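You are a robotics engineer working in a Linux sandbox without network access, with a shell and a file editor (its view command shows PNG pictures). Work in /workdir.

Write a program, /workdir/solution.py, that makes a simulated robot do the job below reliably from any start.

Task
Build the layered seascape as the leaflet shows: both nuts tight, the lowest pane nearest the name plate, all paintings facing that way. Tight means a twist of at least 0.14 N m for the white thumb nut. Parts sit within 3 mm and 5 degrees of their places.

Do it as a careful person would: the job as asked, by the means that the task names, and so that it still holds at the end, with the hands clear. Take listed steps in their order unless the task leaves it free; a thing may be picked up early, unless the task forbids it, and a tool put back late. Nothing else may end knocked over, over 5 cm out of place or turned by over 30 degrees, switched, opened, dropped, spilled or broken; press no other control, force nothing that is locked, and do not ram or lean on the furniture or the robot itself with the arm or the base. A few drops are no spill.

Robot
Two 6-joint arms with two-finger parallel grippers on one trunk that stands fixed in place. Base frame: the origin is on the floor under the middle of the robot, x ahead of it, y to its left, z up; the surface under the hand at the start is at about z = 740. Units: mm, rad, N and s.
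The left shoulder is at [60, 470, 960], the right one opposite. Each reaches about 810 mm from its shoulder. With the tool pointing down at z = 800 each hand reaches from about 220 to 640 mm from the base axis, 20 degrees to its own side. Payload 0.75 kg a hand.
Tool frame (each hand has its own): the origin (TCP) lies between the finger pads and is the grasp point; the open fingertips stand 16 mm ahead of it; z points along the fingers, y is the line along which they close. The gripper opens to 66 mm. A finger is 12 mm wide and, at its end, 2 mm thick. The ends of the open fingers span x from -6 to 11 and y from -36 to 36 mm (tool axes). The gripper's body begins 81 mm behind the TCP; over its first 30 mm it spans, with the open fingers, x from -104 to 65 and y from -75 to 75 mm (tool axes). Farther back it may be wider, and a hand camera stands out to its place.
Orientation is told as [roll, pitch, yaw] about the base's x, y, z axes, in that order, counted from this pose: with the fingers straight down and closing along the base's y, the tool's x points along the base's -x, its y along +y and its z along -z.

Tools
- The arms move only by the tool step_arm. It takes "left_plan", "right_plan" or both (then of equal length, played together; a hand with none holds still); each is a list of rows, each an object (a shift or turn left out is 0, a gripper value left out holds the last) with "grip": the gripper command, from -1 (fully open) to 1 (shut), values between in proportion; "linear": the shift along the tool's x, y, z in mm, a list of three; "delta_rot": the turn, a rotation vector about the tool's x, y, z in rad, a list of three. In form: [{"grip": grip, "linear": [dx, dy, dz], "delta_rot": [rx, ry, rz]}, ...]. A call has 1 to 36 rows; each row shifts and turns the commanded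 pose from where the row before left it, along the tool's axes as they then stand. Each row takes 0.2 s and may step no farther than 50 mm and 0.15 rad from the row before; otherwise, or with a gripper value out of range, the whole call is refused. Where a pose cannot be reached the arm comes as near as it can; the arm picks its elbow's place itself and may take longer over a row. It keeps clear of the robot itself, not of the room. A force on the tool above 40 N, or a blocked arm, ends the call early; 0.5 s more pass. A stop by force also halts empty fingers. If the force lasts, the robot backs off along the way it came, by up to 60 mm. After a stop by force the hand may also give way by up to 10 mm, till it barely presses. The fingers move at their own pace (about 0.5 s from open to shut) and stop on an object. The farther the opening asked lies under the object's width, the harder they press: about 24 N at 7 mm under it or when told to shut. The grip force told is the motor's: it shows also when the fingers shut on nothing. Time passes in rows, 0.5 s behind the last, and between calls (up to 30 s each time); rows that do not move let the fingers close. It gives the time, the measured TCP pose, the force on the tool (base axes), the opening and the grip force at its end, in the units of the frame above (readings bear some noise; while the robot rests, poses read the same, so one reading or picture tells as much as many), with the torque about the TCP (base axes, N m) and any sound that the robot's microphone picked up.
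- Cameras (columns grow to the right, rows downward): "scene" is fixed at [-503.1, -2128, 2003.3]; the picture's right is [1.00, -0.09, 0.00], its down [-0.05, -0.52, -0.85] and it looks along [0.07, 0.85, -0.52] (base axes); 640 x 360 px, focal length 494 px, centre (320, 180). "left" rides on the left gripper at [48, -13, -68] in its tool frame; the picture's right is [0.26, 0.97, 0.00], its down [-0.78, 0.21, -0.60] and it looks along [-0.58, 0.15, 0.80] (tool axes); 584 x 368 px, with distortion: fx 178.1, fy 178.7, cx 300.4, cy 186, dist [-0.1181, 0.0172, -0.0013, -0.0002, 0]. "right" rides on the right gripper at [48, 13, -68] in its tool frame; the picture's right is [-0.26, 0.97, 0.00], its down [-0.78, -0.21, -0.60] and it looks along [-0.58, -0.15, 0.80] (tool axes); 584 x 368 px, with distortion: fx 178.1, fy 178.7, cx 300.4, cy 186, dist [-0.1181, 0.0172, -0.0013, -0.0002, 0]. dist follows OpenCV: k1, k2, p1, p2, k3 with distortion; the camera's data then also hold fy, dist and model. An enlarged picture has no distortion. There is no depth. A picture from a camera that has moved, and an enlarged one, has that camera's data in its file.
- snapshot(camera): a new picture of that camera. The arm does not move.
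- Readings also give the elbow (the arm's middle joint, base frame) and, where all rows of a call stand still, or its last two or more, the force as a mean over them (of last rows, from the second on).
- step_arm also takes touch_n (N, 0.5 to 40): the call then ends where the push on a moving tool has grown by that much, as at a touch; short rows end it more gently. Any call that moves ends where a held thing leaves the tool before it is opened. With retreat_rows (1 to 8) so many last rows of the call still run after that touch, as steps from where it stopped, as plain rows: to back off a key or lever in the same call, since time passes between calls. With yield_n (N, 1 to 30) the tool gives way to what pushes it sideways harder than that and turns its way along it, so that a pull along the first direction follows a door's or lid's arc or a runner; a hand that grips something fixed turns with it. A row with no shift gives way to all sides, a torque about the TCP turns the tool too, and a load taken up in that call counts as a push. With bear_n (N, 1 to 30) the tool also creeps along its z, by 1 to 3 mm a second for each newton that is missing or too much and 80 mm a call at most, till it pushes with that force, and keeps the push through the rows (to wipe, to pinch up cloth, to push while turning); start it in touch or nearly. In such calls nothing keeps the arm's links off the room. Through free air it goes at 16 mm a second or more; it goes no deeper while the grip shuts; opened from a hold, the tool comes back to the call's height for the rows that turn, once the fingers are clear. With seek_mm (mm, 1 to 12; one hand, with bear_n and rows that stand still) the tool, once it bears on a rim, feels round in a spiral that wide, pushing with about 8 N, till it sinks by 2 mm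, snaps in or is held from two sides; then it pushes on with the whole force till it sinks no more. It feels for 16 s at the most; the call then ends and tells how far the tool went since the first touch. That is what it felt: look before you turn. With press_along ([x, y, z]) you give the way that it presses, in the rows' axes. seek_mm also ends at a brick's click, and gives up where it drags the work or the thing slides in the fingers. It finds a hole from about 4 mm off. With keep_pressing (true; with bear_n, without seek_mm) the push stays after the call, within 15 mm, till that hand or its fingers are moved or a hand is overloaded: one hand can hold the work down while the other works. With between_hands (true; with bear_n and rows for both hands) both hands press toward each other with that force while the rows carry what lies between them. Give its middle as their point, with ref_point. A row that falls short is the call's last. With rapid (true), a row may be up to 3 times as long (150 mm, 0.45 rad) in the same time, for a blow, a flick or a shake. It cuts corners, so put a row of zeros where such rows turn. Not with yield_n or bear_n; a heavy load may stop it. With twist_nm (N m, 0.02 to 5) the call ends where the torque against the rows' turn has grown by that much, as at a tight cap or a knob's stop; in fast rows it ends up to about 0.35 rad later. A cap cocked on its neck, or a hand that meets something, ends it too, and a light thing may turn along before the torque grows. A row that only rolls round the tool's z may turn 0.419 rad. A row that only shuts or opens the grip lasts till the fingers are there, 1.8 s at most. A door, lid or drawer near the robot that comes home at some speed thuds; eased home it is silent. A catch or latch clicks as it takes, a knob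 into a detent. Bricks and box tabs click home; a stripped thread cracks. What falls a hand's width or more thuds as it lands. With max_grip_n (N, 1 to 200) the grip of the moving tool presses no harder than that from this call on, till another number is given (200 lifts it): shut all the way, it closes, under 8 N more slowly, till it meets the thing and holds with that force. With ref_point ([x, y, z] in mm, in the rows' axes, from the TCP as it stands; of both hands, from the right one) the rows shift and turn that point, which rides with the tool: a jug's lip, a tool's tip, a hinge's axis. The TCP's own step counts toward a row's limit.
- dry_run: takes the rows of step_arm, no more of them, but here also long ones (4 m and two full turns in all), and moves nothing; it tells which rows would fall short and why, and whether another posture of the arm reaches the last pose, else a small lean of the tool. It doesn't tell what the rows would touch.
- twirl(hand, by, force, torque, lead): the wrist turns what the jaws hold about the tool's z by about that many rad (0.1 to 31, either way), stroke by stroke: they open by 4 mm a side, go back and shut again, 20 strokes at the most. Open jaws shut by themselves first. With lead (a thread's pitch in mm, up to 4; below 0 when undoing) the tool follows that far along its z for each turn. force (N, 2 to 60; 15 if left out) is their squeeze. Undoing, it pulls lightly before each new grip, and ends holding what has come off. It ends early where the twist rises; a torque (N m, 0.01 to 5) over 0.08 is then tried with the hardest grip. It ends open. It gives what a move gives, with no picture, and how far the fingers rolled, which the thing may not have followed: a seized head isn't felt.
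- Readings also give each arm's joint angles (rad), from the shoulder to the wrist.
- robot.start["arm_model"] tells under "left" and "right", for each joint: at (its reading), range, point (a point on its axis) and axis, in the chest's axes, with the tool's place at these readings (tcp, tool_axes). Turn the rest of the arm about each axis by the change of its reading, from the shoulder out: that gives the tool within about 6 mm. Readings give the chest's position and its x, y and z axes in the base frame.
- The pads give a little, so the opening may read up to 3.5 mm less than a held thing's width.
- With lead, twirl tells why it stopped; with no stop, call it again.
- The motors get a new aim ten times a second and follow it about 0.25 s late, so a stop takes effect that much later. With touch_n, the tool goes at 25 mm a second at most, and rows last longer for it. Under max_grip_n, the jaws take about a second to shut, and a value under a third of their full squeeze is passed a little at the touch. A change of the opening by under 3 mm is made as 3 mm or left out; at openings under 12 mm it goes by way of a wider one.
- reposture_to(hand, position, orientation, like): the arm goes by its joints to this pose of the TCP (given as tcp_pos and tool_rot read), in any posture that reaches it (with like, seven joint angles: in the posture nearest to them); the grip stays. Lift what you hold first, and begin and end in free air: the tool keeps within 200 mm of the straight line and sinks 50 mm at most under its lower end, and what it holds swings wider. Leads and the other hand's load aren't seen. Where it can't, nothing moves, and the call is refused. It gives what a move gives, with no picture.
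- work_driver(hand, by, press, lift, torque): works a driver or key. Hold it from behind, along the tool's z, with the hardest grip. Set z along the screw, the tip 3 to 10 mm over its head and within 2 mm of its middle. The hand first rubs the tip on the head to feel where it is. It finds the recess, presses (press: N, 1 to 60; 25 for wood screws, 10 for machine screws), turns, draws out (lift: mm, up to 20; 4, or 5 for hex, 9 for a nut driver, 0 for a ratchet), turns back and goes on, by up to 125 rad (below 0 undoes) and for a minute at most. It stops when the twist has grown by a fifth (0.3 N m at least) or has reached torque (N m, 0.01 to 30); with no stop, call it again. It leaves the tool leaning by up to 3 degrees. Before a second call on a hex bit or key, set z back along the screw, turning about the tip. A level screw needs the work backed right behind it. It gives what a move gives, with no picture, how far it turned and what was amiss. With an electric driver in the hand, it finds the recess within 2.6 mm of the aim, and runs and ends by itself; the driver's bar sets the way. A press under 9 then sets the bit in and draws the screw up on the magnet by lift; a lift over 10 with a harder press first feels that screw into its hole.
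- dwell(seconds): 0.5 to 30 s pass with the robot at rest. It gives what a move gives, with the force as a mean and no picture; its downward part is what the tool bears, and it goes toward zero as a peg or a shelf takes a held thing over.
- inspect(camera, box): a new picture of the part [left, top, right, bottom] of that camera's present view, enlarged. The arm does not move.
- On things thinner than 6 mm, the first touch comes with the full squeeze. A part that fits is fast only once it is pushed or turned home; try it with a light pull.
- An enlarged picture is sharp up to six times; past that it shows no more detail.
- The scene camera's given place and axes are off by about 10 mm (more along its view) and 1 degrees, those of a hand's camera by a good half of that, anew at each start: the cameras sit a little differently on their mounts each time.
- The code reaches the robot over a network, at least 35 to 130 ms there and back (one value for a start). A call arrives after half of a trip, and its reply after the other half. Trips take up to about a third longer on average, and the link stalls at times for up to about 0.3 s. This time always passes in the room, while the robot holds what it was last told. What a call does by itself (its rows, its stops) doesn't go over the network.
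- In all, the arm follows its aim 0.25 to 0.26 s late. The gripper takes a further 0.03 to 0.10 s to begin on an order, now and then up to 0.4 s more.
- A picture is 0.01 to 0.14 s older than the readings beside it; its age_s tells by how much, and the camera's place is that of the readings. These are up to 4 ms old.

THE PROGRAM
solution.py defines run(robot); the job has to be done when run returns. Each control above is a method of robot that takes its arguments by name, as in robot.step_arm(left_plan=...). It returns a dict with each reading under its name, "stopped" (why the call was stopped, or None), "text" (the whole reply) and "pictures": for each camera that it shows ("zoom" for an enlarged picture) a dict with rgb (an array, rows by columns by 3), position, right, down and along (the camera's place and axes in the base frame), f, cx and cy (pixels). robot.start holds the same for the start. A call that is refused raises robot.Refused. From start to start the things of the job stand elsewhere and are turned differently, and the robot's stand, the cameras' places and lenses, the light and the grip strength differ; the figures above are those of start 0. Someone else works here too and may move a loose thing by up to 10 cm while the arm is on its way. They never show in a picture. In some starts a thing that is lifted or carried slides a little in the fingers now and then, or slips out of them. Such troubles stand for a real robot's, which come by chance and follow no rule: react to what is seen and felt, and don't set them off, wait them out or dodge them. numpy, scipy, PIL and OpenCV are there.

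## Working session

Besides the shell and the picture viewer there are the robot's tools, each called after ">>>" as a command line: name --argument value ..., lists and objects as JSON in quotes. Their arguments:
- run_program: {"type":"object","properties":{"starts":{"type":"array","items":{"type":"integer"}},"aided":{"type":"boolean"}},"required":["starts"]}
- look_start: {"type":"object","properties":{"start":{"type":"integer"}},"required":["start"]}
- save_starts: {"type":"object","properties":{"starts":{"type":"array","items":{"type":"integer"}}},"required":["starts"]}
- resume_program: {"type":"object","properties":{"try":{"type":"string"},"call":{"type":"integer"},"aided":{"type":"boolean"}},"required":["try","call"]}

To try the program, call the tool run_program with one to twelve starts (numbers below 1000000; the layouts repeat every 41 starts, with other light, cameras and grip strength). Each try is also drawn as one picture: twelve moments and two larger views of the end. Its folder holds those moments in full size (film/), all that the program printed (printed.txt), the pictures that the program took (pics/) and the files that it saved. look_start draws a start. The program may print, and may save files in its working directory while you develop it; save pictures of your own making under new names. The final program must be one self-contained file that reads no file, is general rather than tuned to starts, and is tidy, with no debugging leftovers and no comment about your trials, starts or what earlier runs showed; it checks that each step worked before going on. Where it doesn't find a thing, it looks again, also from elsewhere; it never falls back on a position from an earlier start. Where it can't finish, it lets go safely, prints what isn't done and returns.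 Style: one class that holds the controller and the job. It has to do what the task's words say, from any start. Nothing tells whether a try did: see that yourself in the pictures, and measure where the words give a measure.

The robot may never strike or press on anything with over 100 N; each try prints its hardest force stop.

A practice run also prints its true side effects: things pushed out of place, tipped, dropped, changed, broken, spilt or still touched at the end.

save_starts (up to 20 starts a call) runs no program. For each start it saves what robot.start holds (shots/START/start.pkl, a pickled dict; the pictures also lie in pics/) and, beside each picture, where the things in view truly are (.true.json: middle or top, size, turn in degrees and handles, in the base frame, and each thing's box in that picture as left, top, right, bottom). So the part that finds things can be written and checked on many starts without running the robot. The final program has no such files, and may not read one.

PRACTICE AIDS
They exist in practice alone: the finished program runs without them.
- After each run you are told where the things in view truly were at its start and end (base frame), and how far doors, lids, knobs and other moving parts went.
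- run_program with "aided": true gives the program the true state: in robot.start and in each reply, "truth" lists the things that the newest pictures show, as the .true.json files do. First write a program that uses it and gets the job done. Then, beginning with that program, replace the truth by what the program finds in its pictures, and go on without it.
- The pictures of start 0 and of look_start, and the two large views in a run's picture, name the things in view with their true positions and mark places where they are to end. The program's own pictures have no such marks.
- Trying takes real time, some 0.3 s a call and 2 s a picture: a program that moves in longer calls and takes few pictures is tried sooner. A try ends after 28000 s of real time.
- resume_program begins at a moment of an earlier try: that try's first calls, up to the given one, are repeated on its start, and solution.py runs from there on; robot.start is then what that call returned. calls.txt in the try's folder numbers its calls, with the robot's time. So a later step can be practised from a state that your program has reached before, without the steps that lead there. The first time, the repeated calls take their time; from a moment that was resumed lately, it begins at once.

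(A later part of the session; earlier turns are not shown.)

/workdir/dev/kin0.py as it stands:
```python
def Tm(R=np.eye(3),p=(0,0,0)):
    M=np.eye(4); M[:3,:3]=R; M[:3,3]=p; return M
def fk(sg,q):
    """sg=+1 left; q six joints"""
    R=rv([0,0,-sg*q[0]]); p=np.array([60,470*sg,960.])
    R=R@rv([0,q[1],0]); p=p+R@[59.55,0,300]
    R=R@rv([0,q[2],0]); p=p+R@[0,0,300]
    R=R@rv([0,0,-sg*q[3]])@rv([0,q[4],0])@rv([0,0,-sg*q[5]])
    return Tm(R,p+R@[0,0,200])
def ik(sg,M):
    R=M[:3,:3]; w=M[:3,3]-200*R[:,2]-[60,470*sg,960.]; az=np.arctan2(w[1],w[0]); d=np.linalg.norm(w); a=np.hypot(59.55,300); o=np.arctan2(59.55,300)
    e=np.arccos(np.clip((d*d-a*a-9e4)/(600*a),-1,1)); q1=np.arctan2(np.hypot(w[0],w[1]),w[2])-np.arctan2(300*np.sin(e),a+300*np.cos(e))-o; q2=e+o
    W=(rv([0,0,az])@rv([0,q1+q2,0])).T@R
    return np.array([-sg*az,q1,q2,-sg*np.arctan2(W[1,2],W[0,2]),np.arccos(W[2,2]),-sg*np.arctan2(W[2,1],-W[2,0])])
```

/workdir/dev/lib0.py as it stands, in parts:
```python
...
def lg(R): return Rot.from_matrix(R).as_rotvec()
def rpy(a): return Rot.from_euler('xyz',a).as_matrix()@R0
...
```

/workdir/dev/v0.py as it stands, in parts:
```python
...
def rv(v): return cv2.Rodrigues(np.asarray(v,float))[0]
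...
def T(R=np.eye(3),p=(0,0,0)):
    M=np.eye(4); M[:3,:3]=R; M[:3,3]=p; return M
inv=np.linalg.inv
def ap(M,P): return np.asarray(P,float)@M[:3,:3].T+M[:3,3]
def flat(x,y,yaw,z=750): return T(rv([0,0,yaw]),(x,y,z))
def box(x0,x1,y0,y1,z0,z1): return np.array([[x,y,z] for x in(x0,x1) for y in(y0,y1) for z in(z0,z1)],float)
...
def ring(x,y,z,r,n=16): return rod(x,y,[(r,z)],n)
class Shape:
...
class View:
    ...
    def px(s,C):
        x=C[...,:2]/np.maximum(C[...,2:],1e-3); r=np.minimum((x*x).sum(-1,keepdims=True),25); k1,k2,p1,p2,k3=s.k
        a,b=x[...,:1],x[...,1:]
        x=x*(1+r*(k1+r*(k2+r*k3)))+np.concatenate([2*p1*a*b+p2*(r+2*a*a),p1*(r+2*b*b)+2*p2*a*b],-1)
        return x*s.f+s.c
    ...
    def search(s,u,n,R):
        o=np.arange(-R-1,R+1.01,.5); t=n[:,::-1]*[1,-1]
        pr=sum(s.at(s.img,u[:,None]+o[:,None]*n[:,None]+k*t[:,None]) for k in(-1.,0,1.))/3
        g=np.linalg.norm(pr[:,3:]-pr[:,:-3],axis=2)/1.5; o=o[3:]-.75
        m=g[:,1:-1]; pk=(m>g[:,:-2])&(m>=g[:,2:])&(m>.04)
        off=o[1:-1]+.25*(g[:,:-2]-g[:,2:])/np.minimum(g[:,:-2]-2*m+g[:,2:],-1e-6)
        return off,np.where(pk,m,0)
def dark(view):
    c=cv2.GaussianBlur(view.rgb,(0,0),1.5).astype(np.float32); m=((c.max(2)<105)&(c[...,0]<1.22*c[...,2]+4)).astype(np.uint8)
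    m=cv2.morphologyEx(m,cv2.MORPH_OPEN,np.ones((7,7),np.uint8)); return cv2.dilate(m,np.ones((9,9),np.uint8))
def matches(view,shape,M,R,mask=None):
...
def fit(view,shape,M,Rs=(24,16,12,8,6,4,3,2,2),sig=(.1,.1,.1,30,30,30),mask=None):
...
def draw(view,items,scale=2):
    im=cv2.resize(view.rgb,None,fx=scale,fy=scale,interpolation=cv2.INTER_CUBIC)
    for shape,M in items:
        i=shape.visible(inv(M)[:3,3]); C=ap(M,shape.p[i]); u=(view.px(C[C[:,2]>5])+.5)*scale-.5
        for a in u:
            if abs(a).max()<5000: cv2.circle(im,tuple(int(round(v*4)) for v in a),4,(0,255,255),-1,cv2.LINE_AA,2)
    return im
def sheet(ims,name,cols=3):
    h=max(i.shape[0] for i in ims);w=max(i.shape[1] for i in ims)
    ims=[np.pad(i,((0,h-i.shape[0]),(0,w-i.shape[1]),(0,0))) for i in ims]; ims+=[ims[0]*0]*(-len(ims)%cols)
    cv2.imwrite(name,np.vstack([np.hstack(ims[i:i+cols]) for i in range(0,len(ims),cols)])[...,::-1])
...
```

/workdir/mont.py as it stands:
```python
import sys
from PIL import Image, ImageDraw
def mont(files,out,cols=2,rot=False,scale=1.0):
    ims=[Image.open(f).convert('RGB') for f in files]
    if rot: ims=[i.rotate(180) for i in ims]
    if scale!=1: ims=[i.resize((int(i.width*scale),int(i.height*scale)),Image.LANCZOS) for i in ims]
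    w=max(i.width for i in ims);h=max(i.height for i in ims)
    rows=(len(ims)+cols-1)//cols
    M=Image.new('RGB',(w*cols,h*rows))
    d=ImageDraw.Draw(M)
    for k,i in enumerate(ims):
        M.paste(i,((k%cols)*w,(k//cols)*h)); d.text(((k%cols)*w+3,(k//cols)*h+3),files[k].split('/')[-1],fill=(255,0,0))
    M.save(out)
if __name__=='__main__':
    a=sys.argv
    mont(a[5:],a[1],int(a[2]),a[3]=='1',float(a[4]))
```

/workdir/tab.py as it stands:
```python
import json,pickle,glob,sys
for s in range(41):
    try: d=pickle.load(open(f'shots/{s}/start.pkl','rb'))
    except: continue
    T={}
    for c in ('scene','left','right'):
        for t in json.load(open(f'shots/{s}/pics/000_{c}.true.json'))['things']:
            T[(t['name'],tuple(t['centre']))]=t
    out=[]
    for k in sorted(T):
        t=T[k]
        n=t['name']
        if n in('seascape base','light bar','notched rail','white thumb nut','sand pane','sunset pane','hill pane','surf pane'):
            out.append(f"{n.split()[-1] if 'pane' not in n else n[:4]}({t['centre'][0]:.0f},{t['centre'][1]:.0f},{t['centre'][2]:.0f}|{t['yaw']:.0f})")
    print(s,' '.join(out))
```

>>> run_program --starts '[0,19]' --aided true

```text
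start 0: the program ran to its end; ended at 167 s after 138 calls; force stops 0; side effects: none; picture: runs/010_start0/film.png
truly, at the start (base frame, mm): seascape base middle [535.0, 30.0, 778.0], turned -90.0 degrees; light bar middle [388.0, 13.0, 758.0], turned 10.0 degrees; notched rail middle [545.0, 169.0, 763.0], turned 90.0 degrees; notched rail middle [544.0, -144.0, 763.0], turned 91.0 degrees; sand pane middle [405.0, -245.0, 775.0], turned -90.0 degrees; surf pane middle [390.0, 305.0, 781.0], turned -90.0 degrees; wave pane middle [515.0, -245.0, 787.0], turned -90.0 degrees; boat pane middle [475.0, 305.0, 793.0], turned -90.0 degrees; lighthouse pane middle [560.0, 305.0, 799.0], turned -90.0 degrees; hill pane middle [630.0, -265.0, 805.0], turned -90.0 degrees; sunset pane middle [652.0, 325.0, 811.0], turned -90.0 degrees; white thumb nut middle [466.0, -101.0, 759.0], turned 167.0 degrees; white thumb nut middle [422.0, 285.0, 759.0], turned -178.0 degrees; seascape board middle [605.0, 30.0, 751.0], turned -90.0 degrees
truly, at the end (base frame, mm): seascape base middle [535.0, 30.0, 778.0], turned -90.0 degrees; light bar middle [388.0, 13.0, 758.0], turned 10.0 degrees; notched rail middle [545.0, 169.0, 763.0], turned 90.0 degrees; notched rail middle [544.0, -144.0, 763.0], turned 91.0 degrees; sand pane middle [405.0, -245.0, 775.0], turned -90.0 degrees; surf pane middle [390.0, 305.0, 781.0], turned -90.0 degrees; wave pane middle [515.0, -245.0, 787.0], turned -90.0 degrees; boat pane middle [475.0, 305.0, 793.0], turned -90.0 degrees; lighthouse pane middle [560.0, 305.0, 799.0], turned -90.0 degrees; hill pane middle [630.0, -265.0, 805.0], turned -90.0 degrees; sunset pane middle [652.0, 325.0, 811.0], turned -90.0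 degrees; white thumb nut middle [466.0, -101.0, 759.0], turned 167.0 degrees; white thumb nut middle [422.0, 285.0, 759.0], turned -178.0 degrees; teal t-shirt middle [524.0, -620.0, 770.0], its own corners (two of the hem, then the upper outer ends) [[446.0, -599.0, 742.0], [512.0, -649.0, 745.0], [511.0, -706.0, 741.0], [468.0, -531.0, 741.0]], the middle of its top edge [622.0, -645.0, 749.0], 18% lying open
elbow: [150.0, -383.9, 1239.1]
chest position: [-0.0, 0.1, 960.0]
chest axes: [[1.0, 0.0, 0.0], [0.0, 1.0, 0.0], [0.0, 0.0, 1.0]] [ 0.49269001  0.45550535  1.35749573  0.420847    1.14676852 -0.69453778]
t: 58.6
left_tcp_pos: [476.6, 160.9, 942.9]
left_tool_rot: [-0.236, -0.356, -0.998]
left_wrist_force: [-15.0, 7.5, -1.5]
left_moment: [-0.02, -0.3, 0.12]
left_opening: 66.0
left_grasp_force: 0.2
left_joint angles: [0.497, 0.461, 0.0, 1.37, 0.415, 1.145, -0.688]
left_elbow: [224.0, 380.9, 1202.0]
right_tcp_pos: [476.6, -161.4, 942.6]
right_tool_rot: [0.236, -0.356, 0.998]
right_wrist_force: [-15.7, -8.1, -2.4]
right_moment: [0.01, -0.28, -0.13]
right_opening: 66.0
right_grasp_force: 0.0
right_joint angles: [0.496, 0.461, 0.0, 1.372, 0.415, 1.145, -0.689]
right_elbow: [224.1, -380.9, 1202.1]
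chest position: [-0.0, 0.1, 960.0]
chest axes: [[1.0, 0.0, 0.0], [0.0, 1.0, 0.0], [0.0, 0.0, 1.0]] [ 0.49269001  0.45550535  1.35749573  0.420847    1.14676852 -0.69453778]
t: 113.0
left_tcp_pos: [332.2, 299.0, 970.7]
left_tool_rot: [0.024, 0.01, 0.694]
left_wrist_force: [12.1, -7.8, -0.7]
left_moment: [-0.26, -0.27, 0.01]
left_opening: 66.0
left_grasp_force: 0.1
left_joint angles: [0.56, -0.061, 0.0, 1.946, 0.003, 1.283, 1.251]
left_elbow: [95.0, 448.2, 1263.1]
right_tcp_pos: [438.6, -153.2, 945.8]
right_tool_rot: [0.366, -0.292, 0.935]
right_wrist_force: [13.5, 7.3, -2.0]
right_moment: [-0.02, -0.21, -0.07]
right_opening: 66.0
right_grasp_force: 0.1
right_joint angles: [0.518, 0.424, 0.0, 1.431, 0.483, 1.215, -0.627]
right_elbow: [214.0, -382.1, 1208.9]
chest position: [-0.0, 0.1, 960.0]
chest axes: [[1.0, 0.0, 0.0], [0.0, 1.0, 0.0], [0.0, 0.0, 1.0]] [ 0.56192156 -0.09396827  1.94947566 -0.          1.28608526  1.26005326]
t: 115.1
left_tcp_pos: [331.7, 299.5, 970.5]
left_tool_rot: [0.026, 0.01, 0.695]
left_wrist_force: [10.1, -6.5, -0.5]
left_moment: [-0.23, -0.19, 0.0]
left_opening: 66.0
left_grasp_force: 0.1
left_joint angles: [0.56, -0.061, 0.0, 1.948, 0.002, 1.285, 1.251]
left_elbow: [95.0, 448.2, 1263.1]
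right_tcp_pos: [331.4, -299.3, 970.5]
right_tool_rot: [-0.026, 0.01, -0.699]
right_wrist_force: [11.9, 5.5, 0.1]
right_moment: [0.14, -0.1, -0.05]
right_opening: 66.0
right_grasp_force: 0.0
right_joint angles: [0.56, -0.061, 0.0, 1.948, 0.002, 1.285, 1.257]
right_elbow: [95.1, -448.0, 1263.1]
chest position: [-0.0, 0.1, 960.0]
chest axes: [[1.0, 0.0, 0.0], [0.0, 1.0, 0.0], [0.0, 0.0, 1.0]] [ 0.56192156 -0.09396827  1.94947566  0.          1.28608526  1.26005326]

start 19: the program ran to its end; ended at 177 s after 138 calls; force stops 0; side effects: none; picture: runs/010_start19/film.png
truly, at the start (base frame, mm): seascape base middle [485.0, -20.0, 778.0], turned -90.0 degrees; light bar middle [313.0, -47.0, 758.0], turned 4.0 degrees; notched rail middle [495.0, 119.0, 763.0], turned 90.0 degrees; notched rail middle [495.0, -159.0, 763.0], turned -90.0 degrees; sand pane middle [355.0, -295.0, 775.0], turned -90.0 degrees; surf pane middle [340.0, 255.0, 781.0], turned -90.0 degrees; wave pane middle [465.0, -295.0, 787.0], turned -90.0 degrees; boat pane middle [425.0, 255.0, 793.0], turned -90.0 degrees; lighthouse pane middle [510.0, 255.0, 799.0], turned -90.0 degrees; hill pane middle [580.0, -315.0, 805.0], turned -90.0 degrees; sunset pane middle [603.0, 275.0, 811.0], turned -90.0 degrees; white thumb nut middle [417.0, 356.0, 759.0], turned -9.0 degrees; seascape board middle [555.0, -20.0, 751.0], turned -90.0 degrees; seascape leaflet middle [727.0, -20.0, 883.0], turned -90.0 degrees; teal t-shirt middle [473.0, -670.0, 770.0], its own corners (two of the hem, then the upper outer ends) [[396.0, -649.0, 742.0], [462.0, -699.0, 745.0], [461.0, -756.0, 741.0], [418.0, -581.0, 741.0]], the middle of its top edge [572.0, -695.0, 749.0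], 18% lying open
truly, at the end (base frame, mm): seascape base middle [485.0, -20.0, 778.0], turned -90.0 degrees; light bar middle [313.0, -47.0, 758.0], turned 4.0 degrees; notched rail middle [495.0, 119.0, 763.0], turned 90.0 degrees; notched rail middle [495.0, -159.0, 763.0], turned -90.0 degrees; sand pane middle [355.0, -295.0, 775.0], turned -90.0 degrees; surf pane middle [340.0, 255.0, 781.0], turned -90.0 degrees; wave pane middle [465.0, -295.0, 787.0], turned -90.0 degrees; boat pane middle [425.0, 255.0, 793.0], turned -90.0 degrees; lighthouse pane middle [510.0, 255.0, 799.0], turned -90.0 degrees; hill pane middle [580.0, -315.0, 805.0], turned -90.0 degrees; sunset pane middle [603.0, 275.0, 811.0], turned -90.0 degrees; white thumb nut middle [417.0, 356.0, 759.0], turned -9.0 degrees; blue glass block middle [575.0, 428.0, 751.0], turned 75.0 degrees; seascape board middle [555.0, -20.0, 751.0], turned -90.0 degrees
lbow: [149.1, -384.8, 1240.1]
chest position: [-0.1, 0.1, 960.1]
chest axes: [[1.0, 0.0, 0.0], [0.0, 1.0, 0.0], [0.0, 0.0, 1.0]] [ 0.49269001  0.45550535  1.35749573  0.420847    1.14676852 -0.69453778]
t: 62.2
left_tcp_pos: [477.5, 161.3, 942.9]
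left_tool_rot: [-0.232, -0.354, -1.005]
left_wrist_force: [-9.3, 4.7, -0.2]
left_moment: [0.13, 0.03, -0.06]
left_opening: 66.1
left_grasp_force: 0.1
left_joint angles: [0.496, 0.464, 0.0, 1.365, 0.412, 1.15, -0.691]
left_elbow: [225.1, 380.9, 1202.1]
right_tcp_pos: [477.2, -161.3, 942.3]
right_tool_rot: [0.237, -0.356, 0.996]
right_wrist_force: [-15.6, -8.2, -3.5]
right_moment: [0.03, -0.37, -0.15]
right_opening: 66.1
right_grasp_force: 0.1
right_joint angles: [0.494, 0.463, 0.0, 1.368, 0.417, 1.147, -0.688]
right_elbow: [225.0, -381.0, 1202.0]
chest position: [-0.1, 0.1, 960.1]
chest axes: [[1.0, 0.0, 0.0], [0.0, 1.0, 0.0], [0.0, 0.0, 1.0]] [ 0.49269001  0.45550535  1.35749573  0.420847    1.14676852 -0.69453778]
t: 119.7
left_tcp_pos: [331.8, 299.4, 971.5]
left_tool_rot: [0.024, 0.012, 0.696]
left_wrist_force: [10.1, -5.3, -0.6]
left_moment: [-0.24, -0.21, 0.04]
left_opening: 66.1
left_grasp_force: 0.0
left_joint angles: [0.557, -0.063, 0.0, 1.944, 0.005, 1.286, 1.251]
left_elbow: [94.1, 448.9, 1263.0]
right_tcp_pos: [438.7, -151.8, 944.4]
right_tool_rot: [0.366, -0.293, 0.943]
right_wrist_force: [14.2, 7.1, -2.3]
right_moment: [0.04, -0.32, -0.08]
right_opening: 66.1
right_grasp_force: 0.0
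right_joint angles: [0.522, 0.429, 0.0, 1.429, 0.485, 1.215, -0.632]
right_elbow: [215.0, -380.9, 1208.1]
chest position: [-0.1, 0.1, 960.1]
chest axes: [[1.0, 0.0, 0.0], [0.0, 1.0, 0.0], [0.0, 0.0, 1.0]] [ 0.56192156 -0.09396827  1.94947566 -0.          1.28608526  1.26005326]
t: 121.9
left_tcp_pos: [331.3, 299.7, 971.5]
left_tool_rot: [0.024, 0.012, 0.696]
left_wrist_force: [9.5, -5.3, -0.9]
left_moment: [-0.2, -0.24, 0.0]
left_opening: 66.1
left_grasp_force: 0.2
left_joint angles: [0.559, -0.065, 0.0, 1.946, 0.005, 1.286, 1.253]
left_elbow: [94.1, 448.9, 1263.0]
right_tcp_pos: [331.6, -298.6, 970.8]
right_tool_rot: [-0.025, 0.01, -0.695]
right_wrist_force: [11.8, 5.8, -0.1]
right_moment: [0.27, -0.22, 0.01]
right_opening: 66.1
right_grasp_force: 0.1
right_joint angles: [0.56, -0.061, 0.0, 1.946, 0.003, 1.283, 1.255]
right_elbow: [94.9, -448.0, 1263.1]
chest position: [-0.1, 0.1, 960.1]
chest axes: [[1.0, 0.0, 0.0], [0.0, 1.0, 0.0], [0.0, 0.0, 1.0]] [ 0.56192156 -0.09396827  1.94947566  0.          1.28608526  1.26005326]
```

```bash
cd /workdir/dev; cat > t5.py <<'E'
import pickle,numpy as np,cv2
exec(open('lib0.py').read()); exec(open('kin0.py').read())
np.set_printoptions(suppress=True,linewidth=200,precision=1)
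im=np.full((6*170,1500,3),255,np.uint8)
for k,(st,h,sg,col) in enumerate(((0,'left',1,(0,0,255)),(0,'right',-1,(255,0,0)),(19,'left',1,(0,150,0)),(19,'right',-1,(0,0,0)))):
    D=pickle.load(open(f'../runs/010_start{st}/log.pkl','rb'))
    qc=np.array([d[0][h] for d in D]); q=np.array([d[1][h+'_joint angles'] for d in D])[:,[0,1,3,4,5,6]]
    qi=np.array([ik(sg,Tm(rpy(d[1][h+'_tool_rot']),d[1][h+'_tcp_pos'])) for d in D])
    print('ik-read mrad',(qi-q).mean(0)*1e3,(qi-q).std(0)*1e3)
    e=(qc-qi)*1e3
    for j in range(6):
        cv2.line(im,(0,170*j+85),(1500,170*j+85),(180,180,180)); 
        for v in(-20,-10,10,20): cv2.line(im,(0,170*j+85+v*2),(1500,170*j+85+v*2),(230,230,230))
        cv2.polylines(im,[np.c_[np.arange(len(e))*11+10,170*j+85-2*e[:,j]].astype(np.int32)],False,col,1,cv2.LINE_AA)
    if k==0:
        tau=[]
        for d,a in zip(D,qi):
            M=fk(sg,a); J=[]
            for j in range(6):
                N=fk(sg,a+np.eye(6)[j]*1e-4); J.append(np.r_[(N[:3,3]-M[:3,3])/1e3,lg(N[:3,:3]@M[:3,:3].T)]/1e-4)
            tau.append(np.array(J)@np.r_[d[1][h+'_wrist_force'],d[1][h+'_moment']])
        tau=np.array(tau)
        for j in range(6):
            c=np.polyfit(e[:,j]/1e3,tau[:,j],1); print(j,np.round(c,2).tolist(),np.std(tau[:,j]-np.polyval(c,e[:,j]/1e3)).round(3),tau[:,j].min().round(2),tau[:,j].max().round(2))
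cv2.imwrite('../pics/m.png',im)
E
python3 t5.py
```

```text
ik-read mrad [ 0.  -0.6  0.1 -0.2  0.1  1. ] [0.8 0.8 1.  1.2 1.2 1.2]
0 [-178.16, -0.17] 0.748 -2.36 2.16
1 [15.09, 0.72] 0.666 -1.41 2.55
2 [-492.28, -3.38] 1.873 -5.18 5.55
3 [-21.41, 0.0] 0.193 -0.42 0.54
4 [-414.79, -0.33] 1.546 -4.21 3.75
5 [-6.59, -0.01] 0.047 -0.11 0.09
ik-read mrad [ 0.1 -0.6  0.1 -0.3  0.1  0.8] [0.8 0.8 1.1 1.1 1.2 1.2]
ik-read mrad [ 0.1 -0.6 -0.1 -0.1  0.2  1. ] [0.8 0.8 1.  1.1 1.1 1.2]
ik-read mrad [ 0.1 -0.5 -0.2 -0.3  0.1  0.9] [0.8 0.9 1.1 1.1 1.2 1.3]
```

View /workdir/pics/m.png

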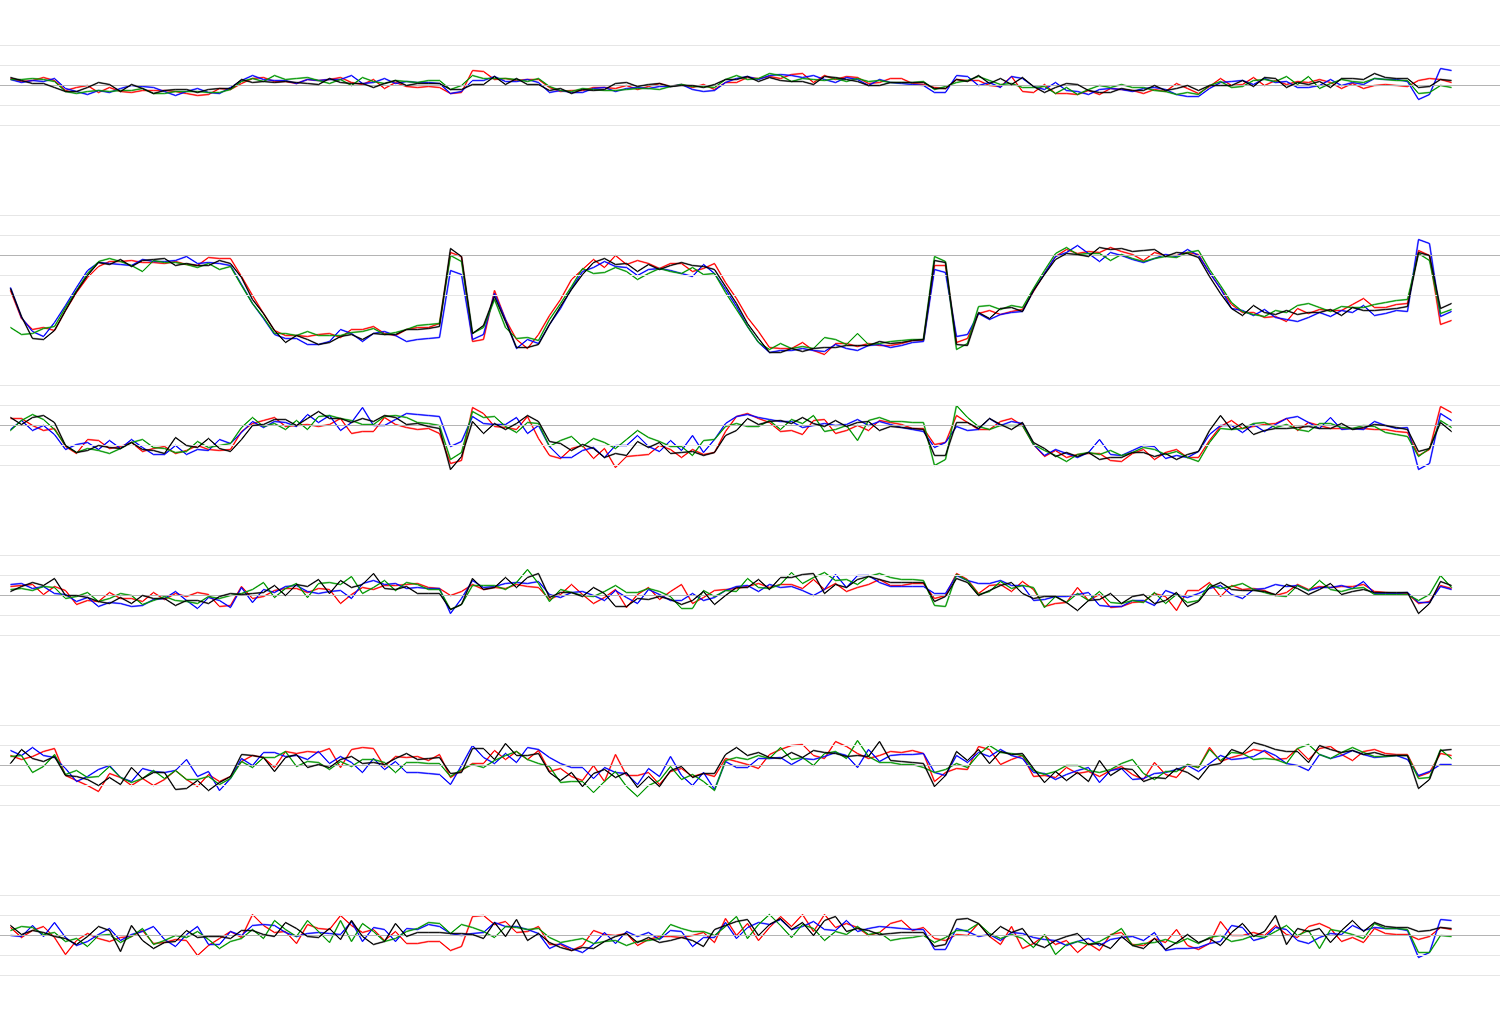

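```bash
cd /workdir
cd dev; cat > t6.py <<'E'
from v0 import *
L=pickle.load(open('../runs/008_start0/log.pkl','rb')); ims=[]
for e in L:
    if e['tag']=='f' and e['cam']=='left' and e['box'] is None:
        im=cv2.resize((255*(e['pic']['rgb']/255.)**.6).astype(np.uint8),None,fx=1.5,fy=1.5,interpolation=cv2.INTER_CUBIC); ims.append(im); print(e['last']['left_opening'])
for e in L:
    if e['tag']=='f' and e['cam']=='left' and e['box'] is not None and e['last']['left_opening']<40 and e['last']['left_opening']>10:
        ims.append(cv2.resize((255*(e['pic']['rgb']/255.)**.6).astype(np.uint8),None,fx=1.5,fy=1.5,interpolation=cv2.INTER_CUBIC))
sheet(ims,'../pics/m.png',2)
E
python3 t6.py
```

```text
66.0
33.0
0.0
```

View /workdir/pics/m.png

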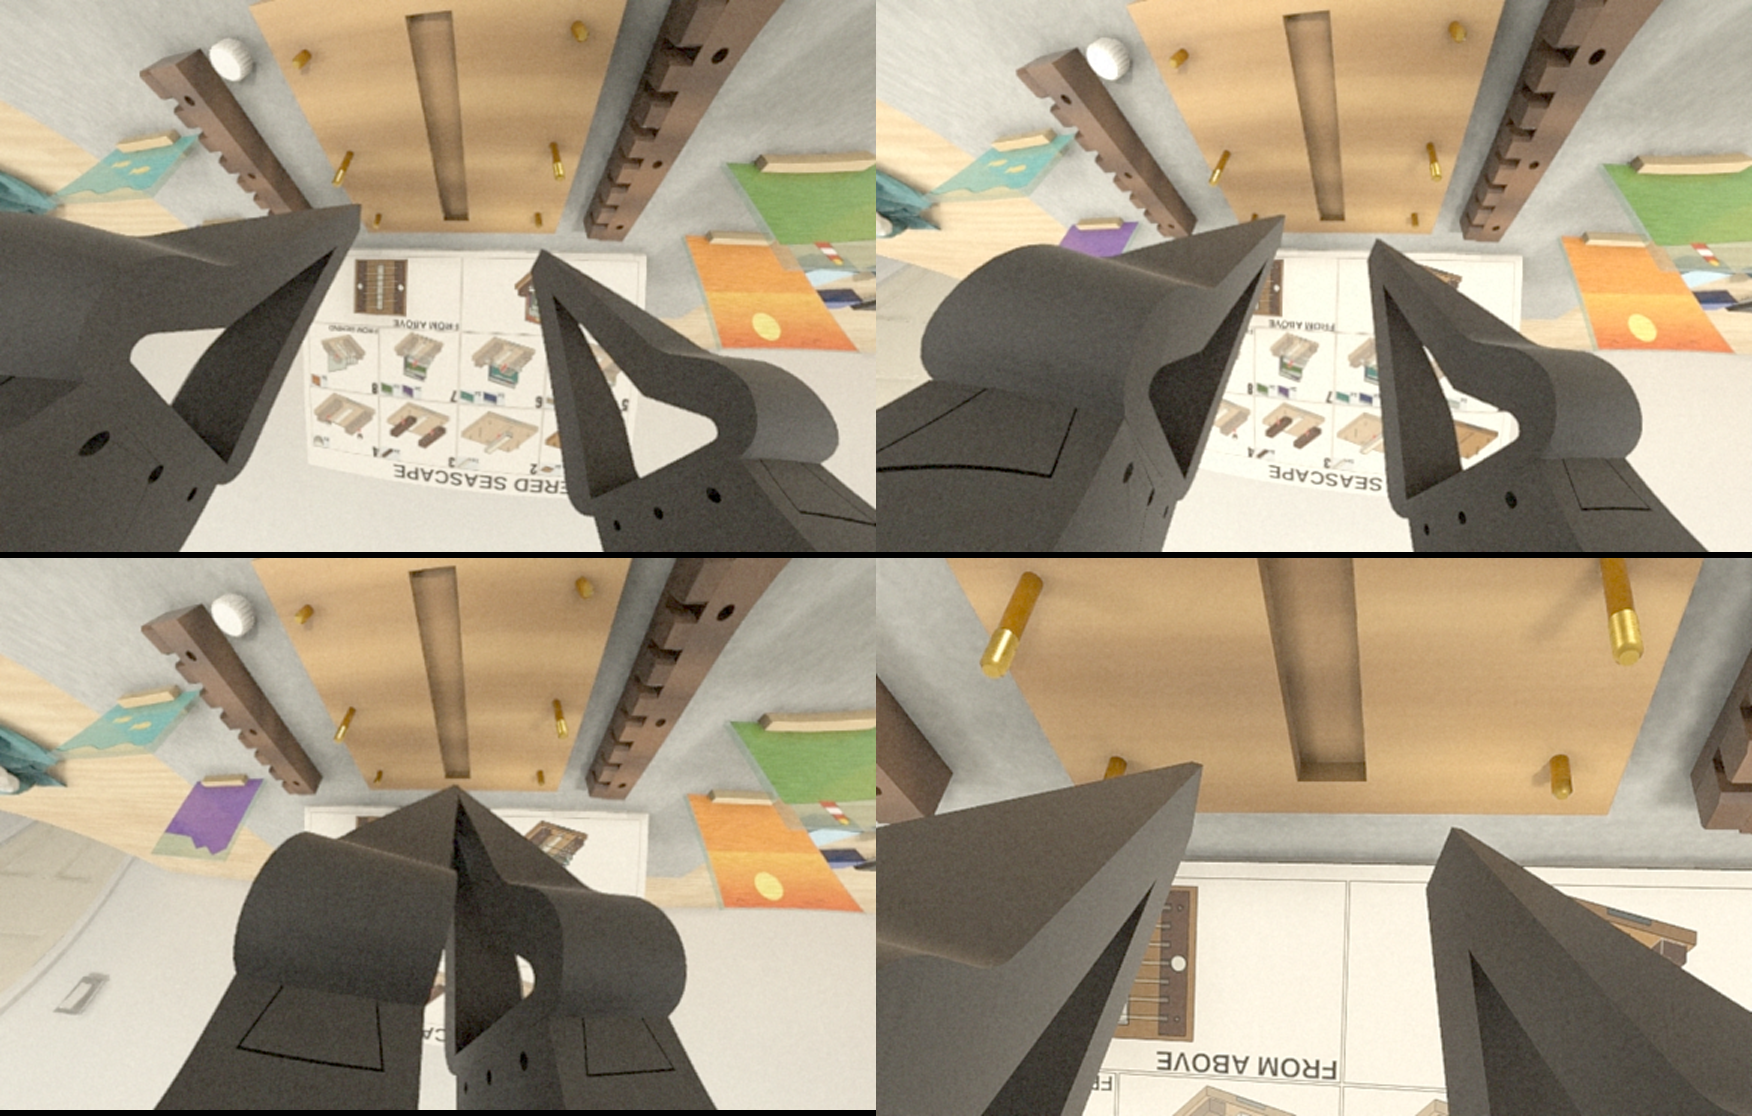

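```bash
cd /workdir/dev; cat > t7.py <<'E'
from v0 import *
from scipy.optimize import least_squares
np.set_printoptions(suppress=True,linewidth=200,precision=2)
V=[]
for k,(st,h) in enumerate([(s,h) for s in(0,19,30) for h in('left','right')]):
    for e in pickle.load(open(f'../runs/008_start{st}/log.pkl','rb')):
        if e['tag']=='f' and e['cam']==h:
            v=View(e['pic']); v.k_=k; v.o=e['last'][h+'_opening']; v.mount=inv(T(rpy(e['last'][h+'_tool_rot']),e['last'][h+'_tcp_pos']))@v.T; V.append(v)
print(V[0].mount,V[6].mount)
v=V[0]
def back(v,u,y):
    x=cv2.undistortPoints(np.array([[[ (u[0]+.5)/1.5-.5,(u[1]+.5)/1.5-.5]]]),np.array([[v.f[0],0,v.c[0]],[0,v.f[1],v.c[1]],[0,0,1]]),v.k)[0,0]
    d=v.mount[:3,:3]@np.r_[x,1]; o=v.mount[:3,3]; return o+d*(y-o[1])/d[1]
for u,y in(((360,205),-33),((361,233),-33),((245,465),-33),((222,480),-33),((543,250),33),((531,267),33),((571,505),33),((590,515),33)): print(u,back(v,u,y))
# wedge: tip xa,xb,t,zt ; at z=-30 inner x0,x1 outer x2,x3,w
def verts(p,s,o):
    xa,xb,t,zt,x0,x1,x2,x3,w,y0,y1=p
    P=np.array([[xa,y0,zt],[xb,y0,zt],[xb,t,zt],[xa,t,zt],[x0,y1,-20],[x1,y1,-20],[x3,w,-20],[x2,w,-20]]); P[:,1]=s*(P[:,1]+o/2); return P
def sil(v,P,M):
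    C=ap(M,P); x=C[:,:2]/C[:,2:]; hull=cv2.convexHull(x.astype(np.float32),returnPoints=False)[:,0]
    return [(a,b) for a,b in zip(hull,np.roll(hull,-1)) if min(a,b)<4]
x=np.r_[-6,6,2,16,-12,12,-12,12,18,0,0,np.zeros(36)]
x[11:].reshape(6,6)[:,3:]=[[.1,-.8,-.7],[2.8,3,-.7],[-2,2.2,5.2],[7.5,-4,-2],[.6,-2.6,1],[4.8,-2.8,2.3]]; xm=x[11:].copy()
Mof=lambda x,v:inv(v.mount@T(rv(x[11+6*v.k_:14+6*v.k_]),x[14+6*v.k_:17+6*v.k_]))
for R in(20,14,10,8,6,4,3,3,2):
    obs=[]
    for v in V:
        if v.o<10: continue
        for s in(-1,1):
            P=verts(x[:11],s,v.o);M=Mof(x,v); cen=v.px(ap(M,P.mean(0)))
            for a,b in sil(v,P,M):
                L=np.linalg.norm(P[a]-P[b]); t=np.linspace(.15,.75,max(2,int(L/1.5)))[:,None]
                if a>3: t=1-t
                C=ap(M,P[a]*(1-t)+P[b]*t); u=v.px(C); d=u[-1]-u[0] ; n=np.tile(d[::-1]*[1,-1]/np.linalg.norm(d),(len(u),1))
                off,g=v.search(u,n,R); w=g*np.exp(-.5*(off/(.6*R))**2); j=w.argmax(1); r=np.arange(len(u)); ok=(g[r,j]>.15)&(u>2).all(1)&(u<[580,364]).all(1)
                if ok.any(): obs.append((v,s,a,b,t[ok],(u+off[r,j][:,None]*n)[ok],n[ok]))
    def res(x):
        r=[];Ms={}
        for v,s,a,b,t,q,n in obs:
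            P=verts(x[:11],s,v.o); M=Ms.setdefault(v.k_,None)
            if M is None: M=Ms[v.k_]=Mof(x,v)
            r.append(((v.px(ap(M,P[a]*(1-t)+P[b]*t))-q)*n).sum(1))
        return np.r_[np.concatenate(r),(x[11:]-xm)/np.tile([.003]*3+[.7]*3,6),(x[:11]-[-6,6,2,16,-12,12,-12,12,18,0,0])/10]
    s=least_squares(res,x,loss='cauchy',f_scale=max(.7,R/5),max_nfev=8); x=s.x; print(R,np.median(abs(s.fun)).round(2),x[:11])
print(x[11:].reshape(6,6)*[57,57,57,1,1,1])
ims=[]
for v in (V[0],V[3],V[6],V[9]):
    ims.append(draw(v,[(Shape([verts(x[:11],s,v.o) for s in(-1,1)],step=1.5),Mof(x,v))],1.5))
sheet(ims,'../pics/m.png',2)
E
time python3 t7.py
```

```text
[[  0.26  -0.78  -0.58  46.86]
 [  0.97   0.21   0.16 -12.23]
 [ -0.    -0.6    0.8  -67.9 ]
 [  0.     0.     0.     1.  ]] [[ -0.26  -0.78  -0.58  47.42]
 [  0.97  -0.21  -0.15  12.99]
 [ -0.    -0.6    0.8  -68.44]
 [  0.     0.     0.     1.  ]]
(360, 205) [  7.33 -33.    17.58]
(361, 233) [ -6.14 -33.    22.57]
(245, 465) [ -8.52 -33.   -55.48]
(222, 480) [ -2.77 -33.   -59.28]
(543, 250) [ 8.53 33.   14.69]
(531, 267) [-0.62 33.   16.75]
(571, 505) [-16.45  33.   -55.77]
(590, 515) [-10.82  33.   -58.84]
20 2.83 [ -6.     6.     2.    16.   -12.    12.   -12.    12.    18.     0.02   0.01]
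14 1.87 [ -5.99   5.99   2.    15.99 -11.99  12.   -12.    12.    18.     0.03   0.02]
10 0.74 [ -5.21   4.58   1.75  15.71 -11.49  11.99 -12.    12.76  18.43   0.56   1.16]
8 0.56 [ -5.21   4.58   1.75  15.71 -11.49  11.99 -12.    12.76  18.43   0.56   1.16]
6 0.36 [ -5.19   5.11   1.51  15.21 -12.62  12.06 -12.    13.32  18.14   0.05   2.  ]
4 0.3 [ -3.46   6.46   1.64  15.83 -14.79  12.1  -12.    13.93  19.22  -0.12   3.18]
3 0.26 [ -3.4    6.59   1.55  15.86 -15.22  12.1  -12.    14.02  19.11  -0.11   3.39]
3 0.23 [ -0.91   9.02   1.62  16.19 -13.7   12.   -12.    15.86  18.4   -0.04   3.42]
2 0.22 [ -1.06   8.89   1.6   16.21 -13.83  12.   -12.    15.71  18.52  -0.05   3.42]
[[-0.07 -0.08 -0.19  0.04 -0.34 -1.69]
 [-0.04 -0.53 -0.01  2.03  2.73 -0.77]
 [ 0.37 -0.13 -0.44 -2.25  2.16  5.57]
 [ 0.08  0.27  0.71  5.27  0.54 -6.09]
 [ 0.17  0.26  0.1   0.05 -2.94  1.38]
 [-0.42  0.09 -0.22  4.11 -2.39  0.95]]
real	0m19.920s
user	0m22.544s
sys	0m0.498s
```

View /workdir/pics/m.png

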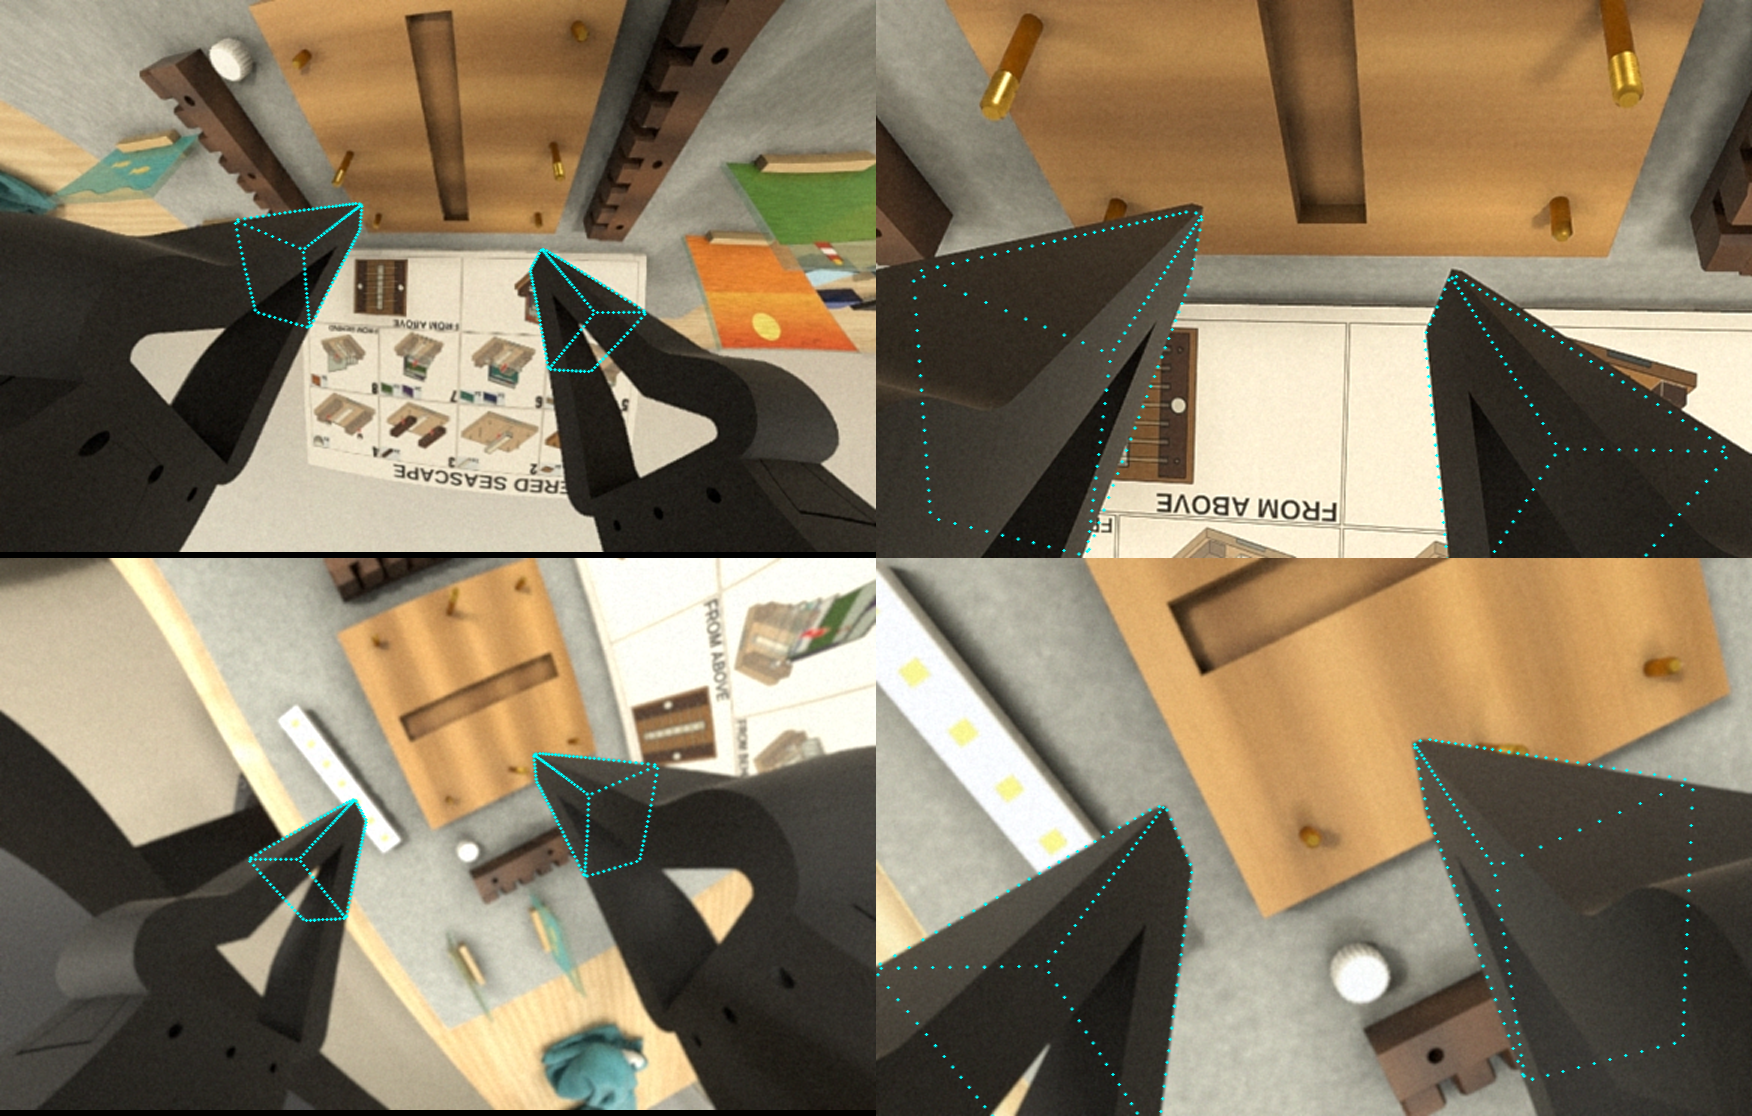

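```bash
cd /workdir/dev; sed -i 's/for R in(20,14,10,8,6,4,3,3,2):/for R in(20,14,10,8,6,4,3,3,3,3,2,2,2):/; s/max_nfev=8)/max_nfev=25,x_scale="jac")/' t7.py; python3 t7.py | tail -8; cat >> v0.py <<'E'
def prism_x(xs,y0,y1): return np.array([[x,y,z] for x,z in xs for y in(y0,y1)],float)
def rail_shape(yb=-3,hy=7,hr=3.5,zt=24,pitch=22,sw=3,ch=2.5,cz=5,zf=4,step=2.5):
    S=[box(-86,86,yb,17,0,26)]
    for k in range(-4,4):
        a=max(k*pitch+sw,-86) if k>-4 else -86; b=(k+1)*pitch-sw if k<3 else 86; ca=ch if k>-4 else 0; cb=ch if k<3 else 0
        S.append(prism_x([(a,0),(b,0),(b,zt-cz),(b-cb,zt),(a+ca,zt),(a,zt-cz)],-17,yb))
    if zf>0: S.append(box(-86,86,-17,yb,0,zf))
    return Shape(S,[(ring(x,hy,26,hr),np.array([0,0,1.])) for x in(-66,0,66)],step=step)
E
cat > t8.py <<'E'
from v0 import *
L=pickle.load(open('../runs/007_start0/log.pkl','rb')); C=pickle.load(open('cams007.pkl','rb')); P={e['n']:e for e in L}
par=dict(yb=-3,hy=7,hr=3.5,zt=24,pitch=22,sw=3,ch=2.5,cz=5,zf=4); V=[]
for n,c in((5,4),(9,8),(10,8),(16,16),(17,16)):
    v=View(P[n]['pic']); v.mk=dark(v); v.M=inv(C[c])@flat(545,169,0); V.append(v)
def score(S):
    t=0
    for v in V:
        i,u,n,off,g=matches(v,S,v.M,4,v.mk); t+=np.sum(np.minimum(g,.08)*np.exp(-.5*(off/1.5)**2))/len(i)
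    return t
for st in(1,.5,.25):
    S=rail_shape(**par)
    for v in V: v.M,q,_=fit(v,S,v.M,Rs=(10,6,4,3,2),mask=v.mk,sig=(.01,.01,.01,1,1,1))
    for k in par:
        c=[par[k]+d*st*(.2 if k=='pitch' else 1) for d in(-2,-1,0,1,2)]; sc=[score(rail_shape(**{**par,k:a},step=1.5)) for a in c]; par[k]=c[int(np.argmax(sc))]
    print(par)
S=rail_shape(**par,step=1.5)
for v in V: v.rgb=(255*(v.rgb/255.)**.6).astype(np.uint8)
sheet([draw(v,[(S,v.M)],1.5) for v in V[1:]],'../pics/m.png',2)
E
time python3 t8.py
```

```text
2 0.29 [ -1.54   6.57   2.    16.27 -14.29  31.74 -12.    12.    18.    -0.01   3.44]
2 0.29 [ -1.65   6.54   2.    16.22 -14.34  31.46 -12.    12.    18.    -0.02   3.43]
[[-0.57  0.17 -0.54 -0.6  -0.84 -1.22]
 [-0.01 -0.37 -0.03  1.92  3.36 -0.66]
 [ 0.24 -0.11 -0.54 -2.39  1.79  6.42]
 [ 5.22  3.84 -0.02 -1.17 11.15 -6.56]
 [-0.02  2.11 -0.18 -3.46 -2.66  1.92]
 [-0.01  0.14 -0.24  4.18 -1.29  1.1 ]]
{'yb': -5, 'hy': 6, 'hr': 1.5, 'zt': 24, 'pitch': 22.0, 'sw': 3, 'ch': 2.5, 'cz': 5, 'zf': 4}
{'yb': -5.0, 'hy': 6.5, 'hr': 0.5, 'zt': 24.0, 'pitch': 22.0, 'sw': 3.0, 'ch': 1.5, 'cz': 4.5, 'zf': 3.5}
{'yb': -5.0, 'hy': 6.5, 'hr': 0.25, 'zt': 23.75, 'pitch': 22.0, 'sw': 3.0, 'ch': 1.5, 'cz': 4.25, 'zf': 3.5}/workdir/dev/v0.py:45: RuntimeWarning: invalid value encountered in divide
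  return [np.r_[a+(b-a)*(i+.5)/n,(b-a)/L,n1,n2,k] for i in range(n)]

real	0m12.002s
user	0m11.634s
sys	0m0.498s
```

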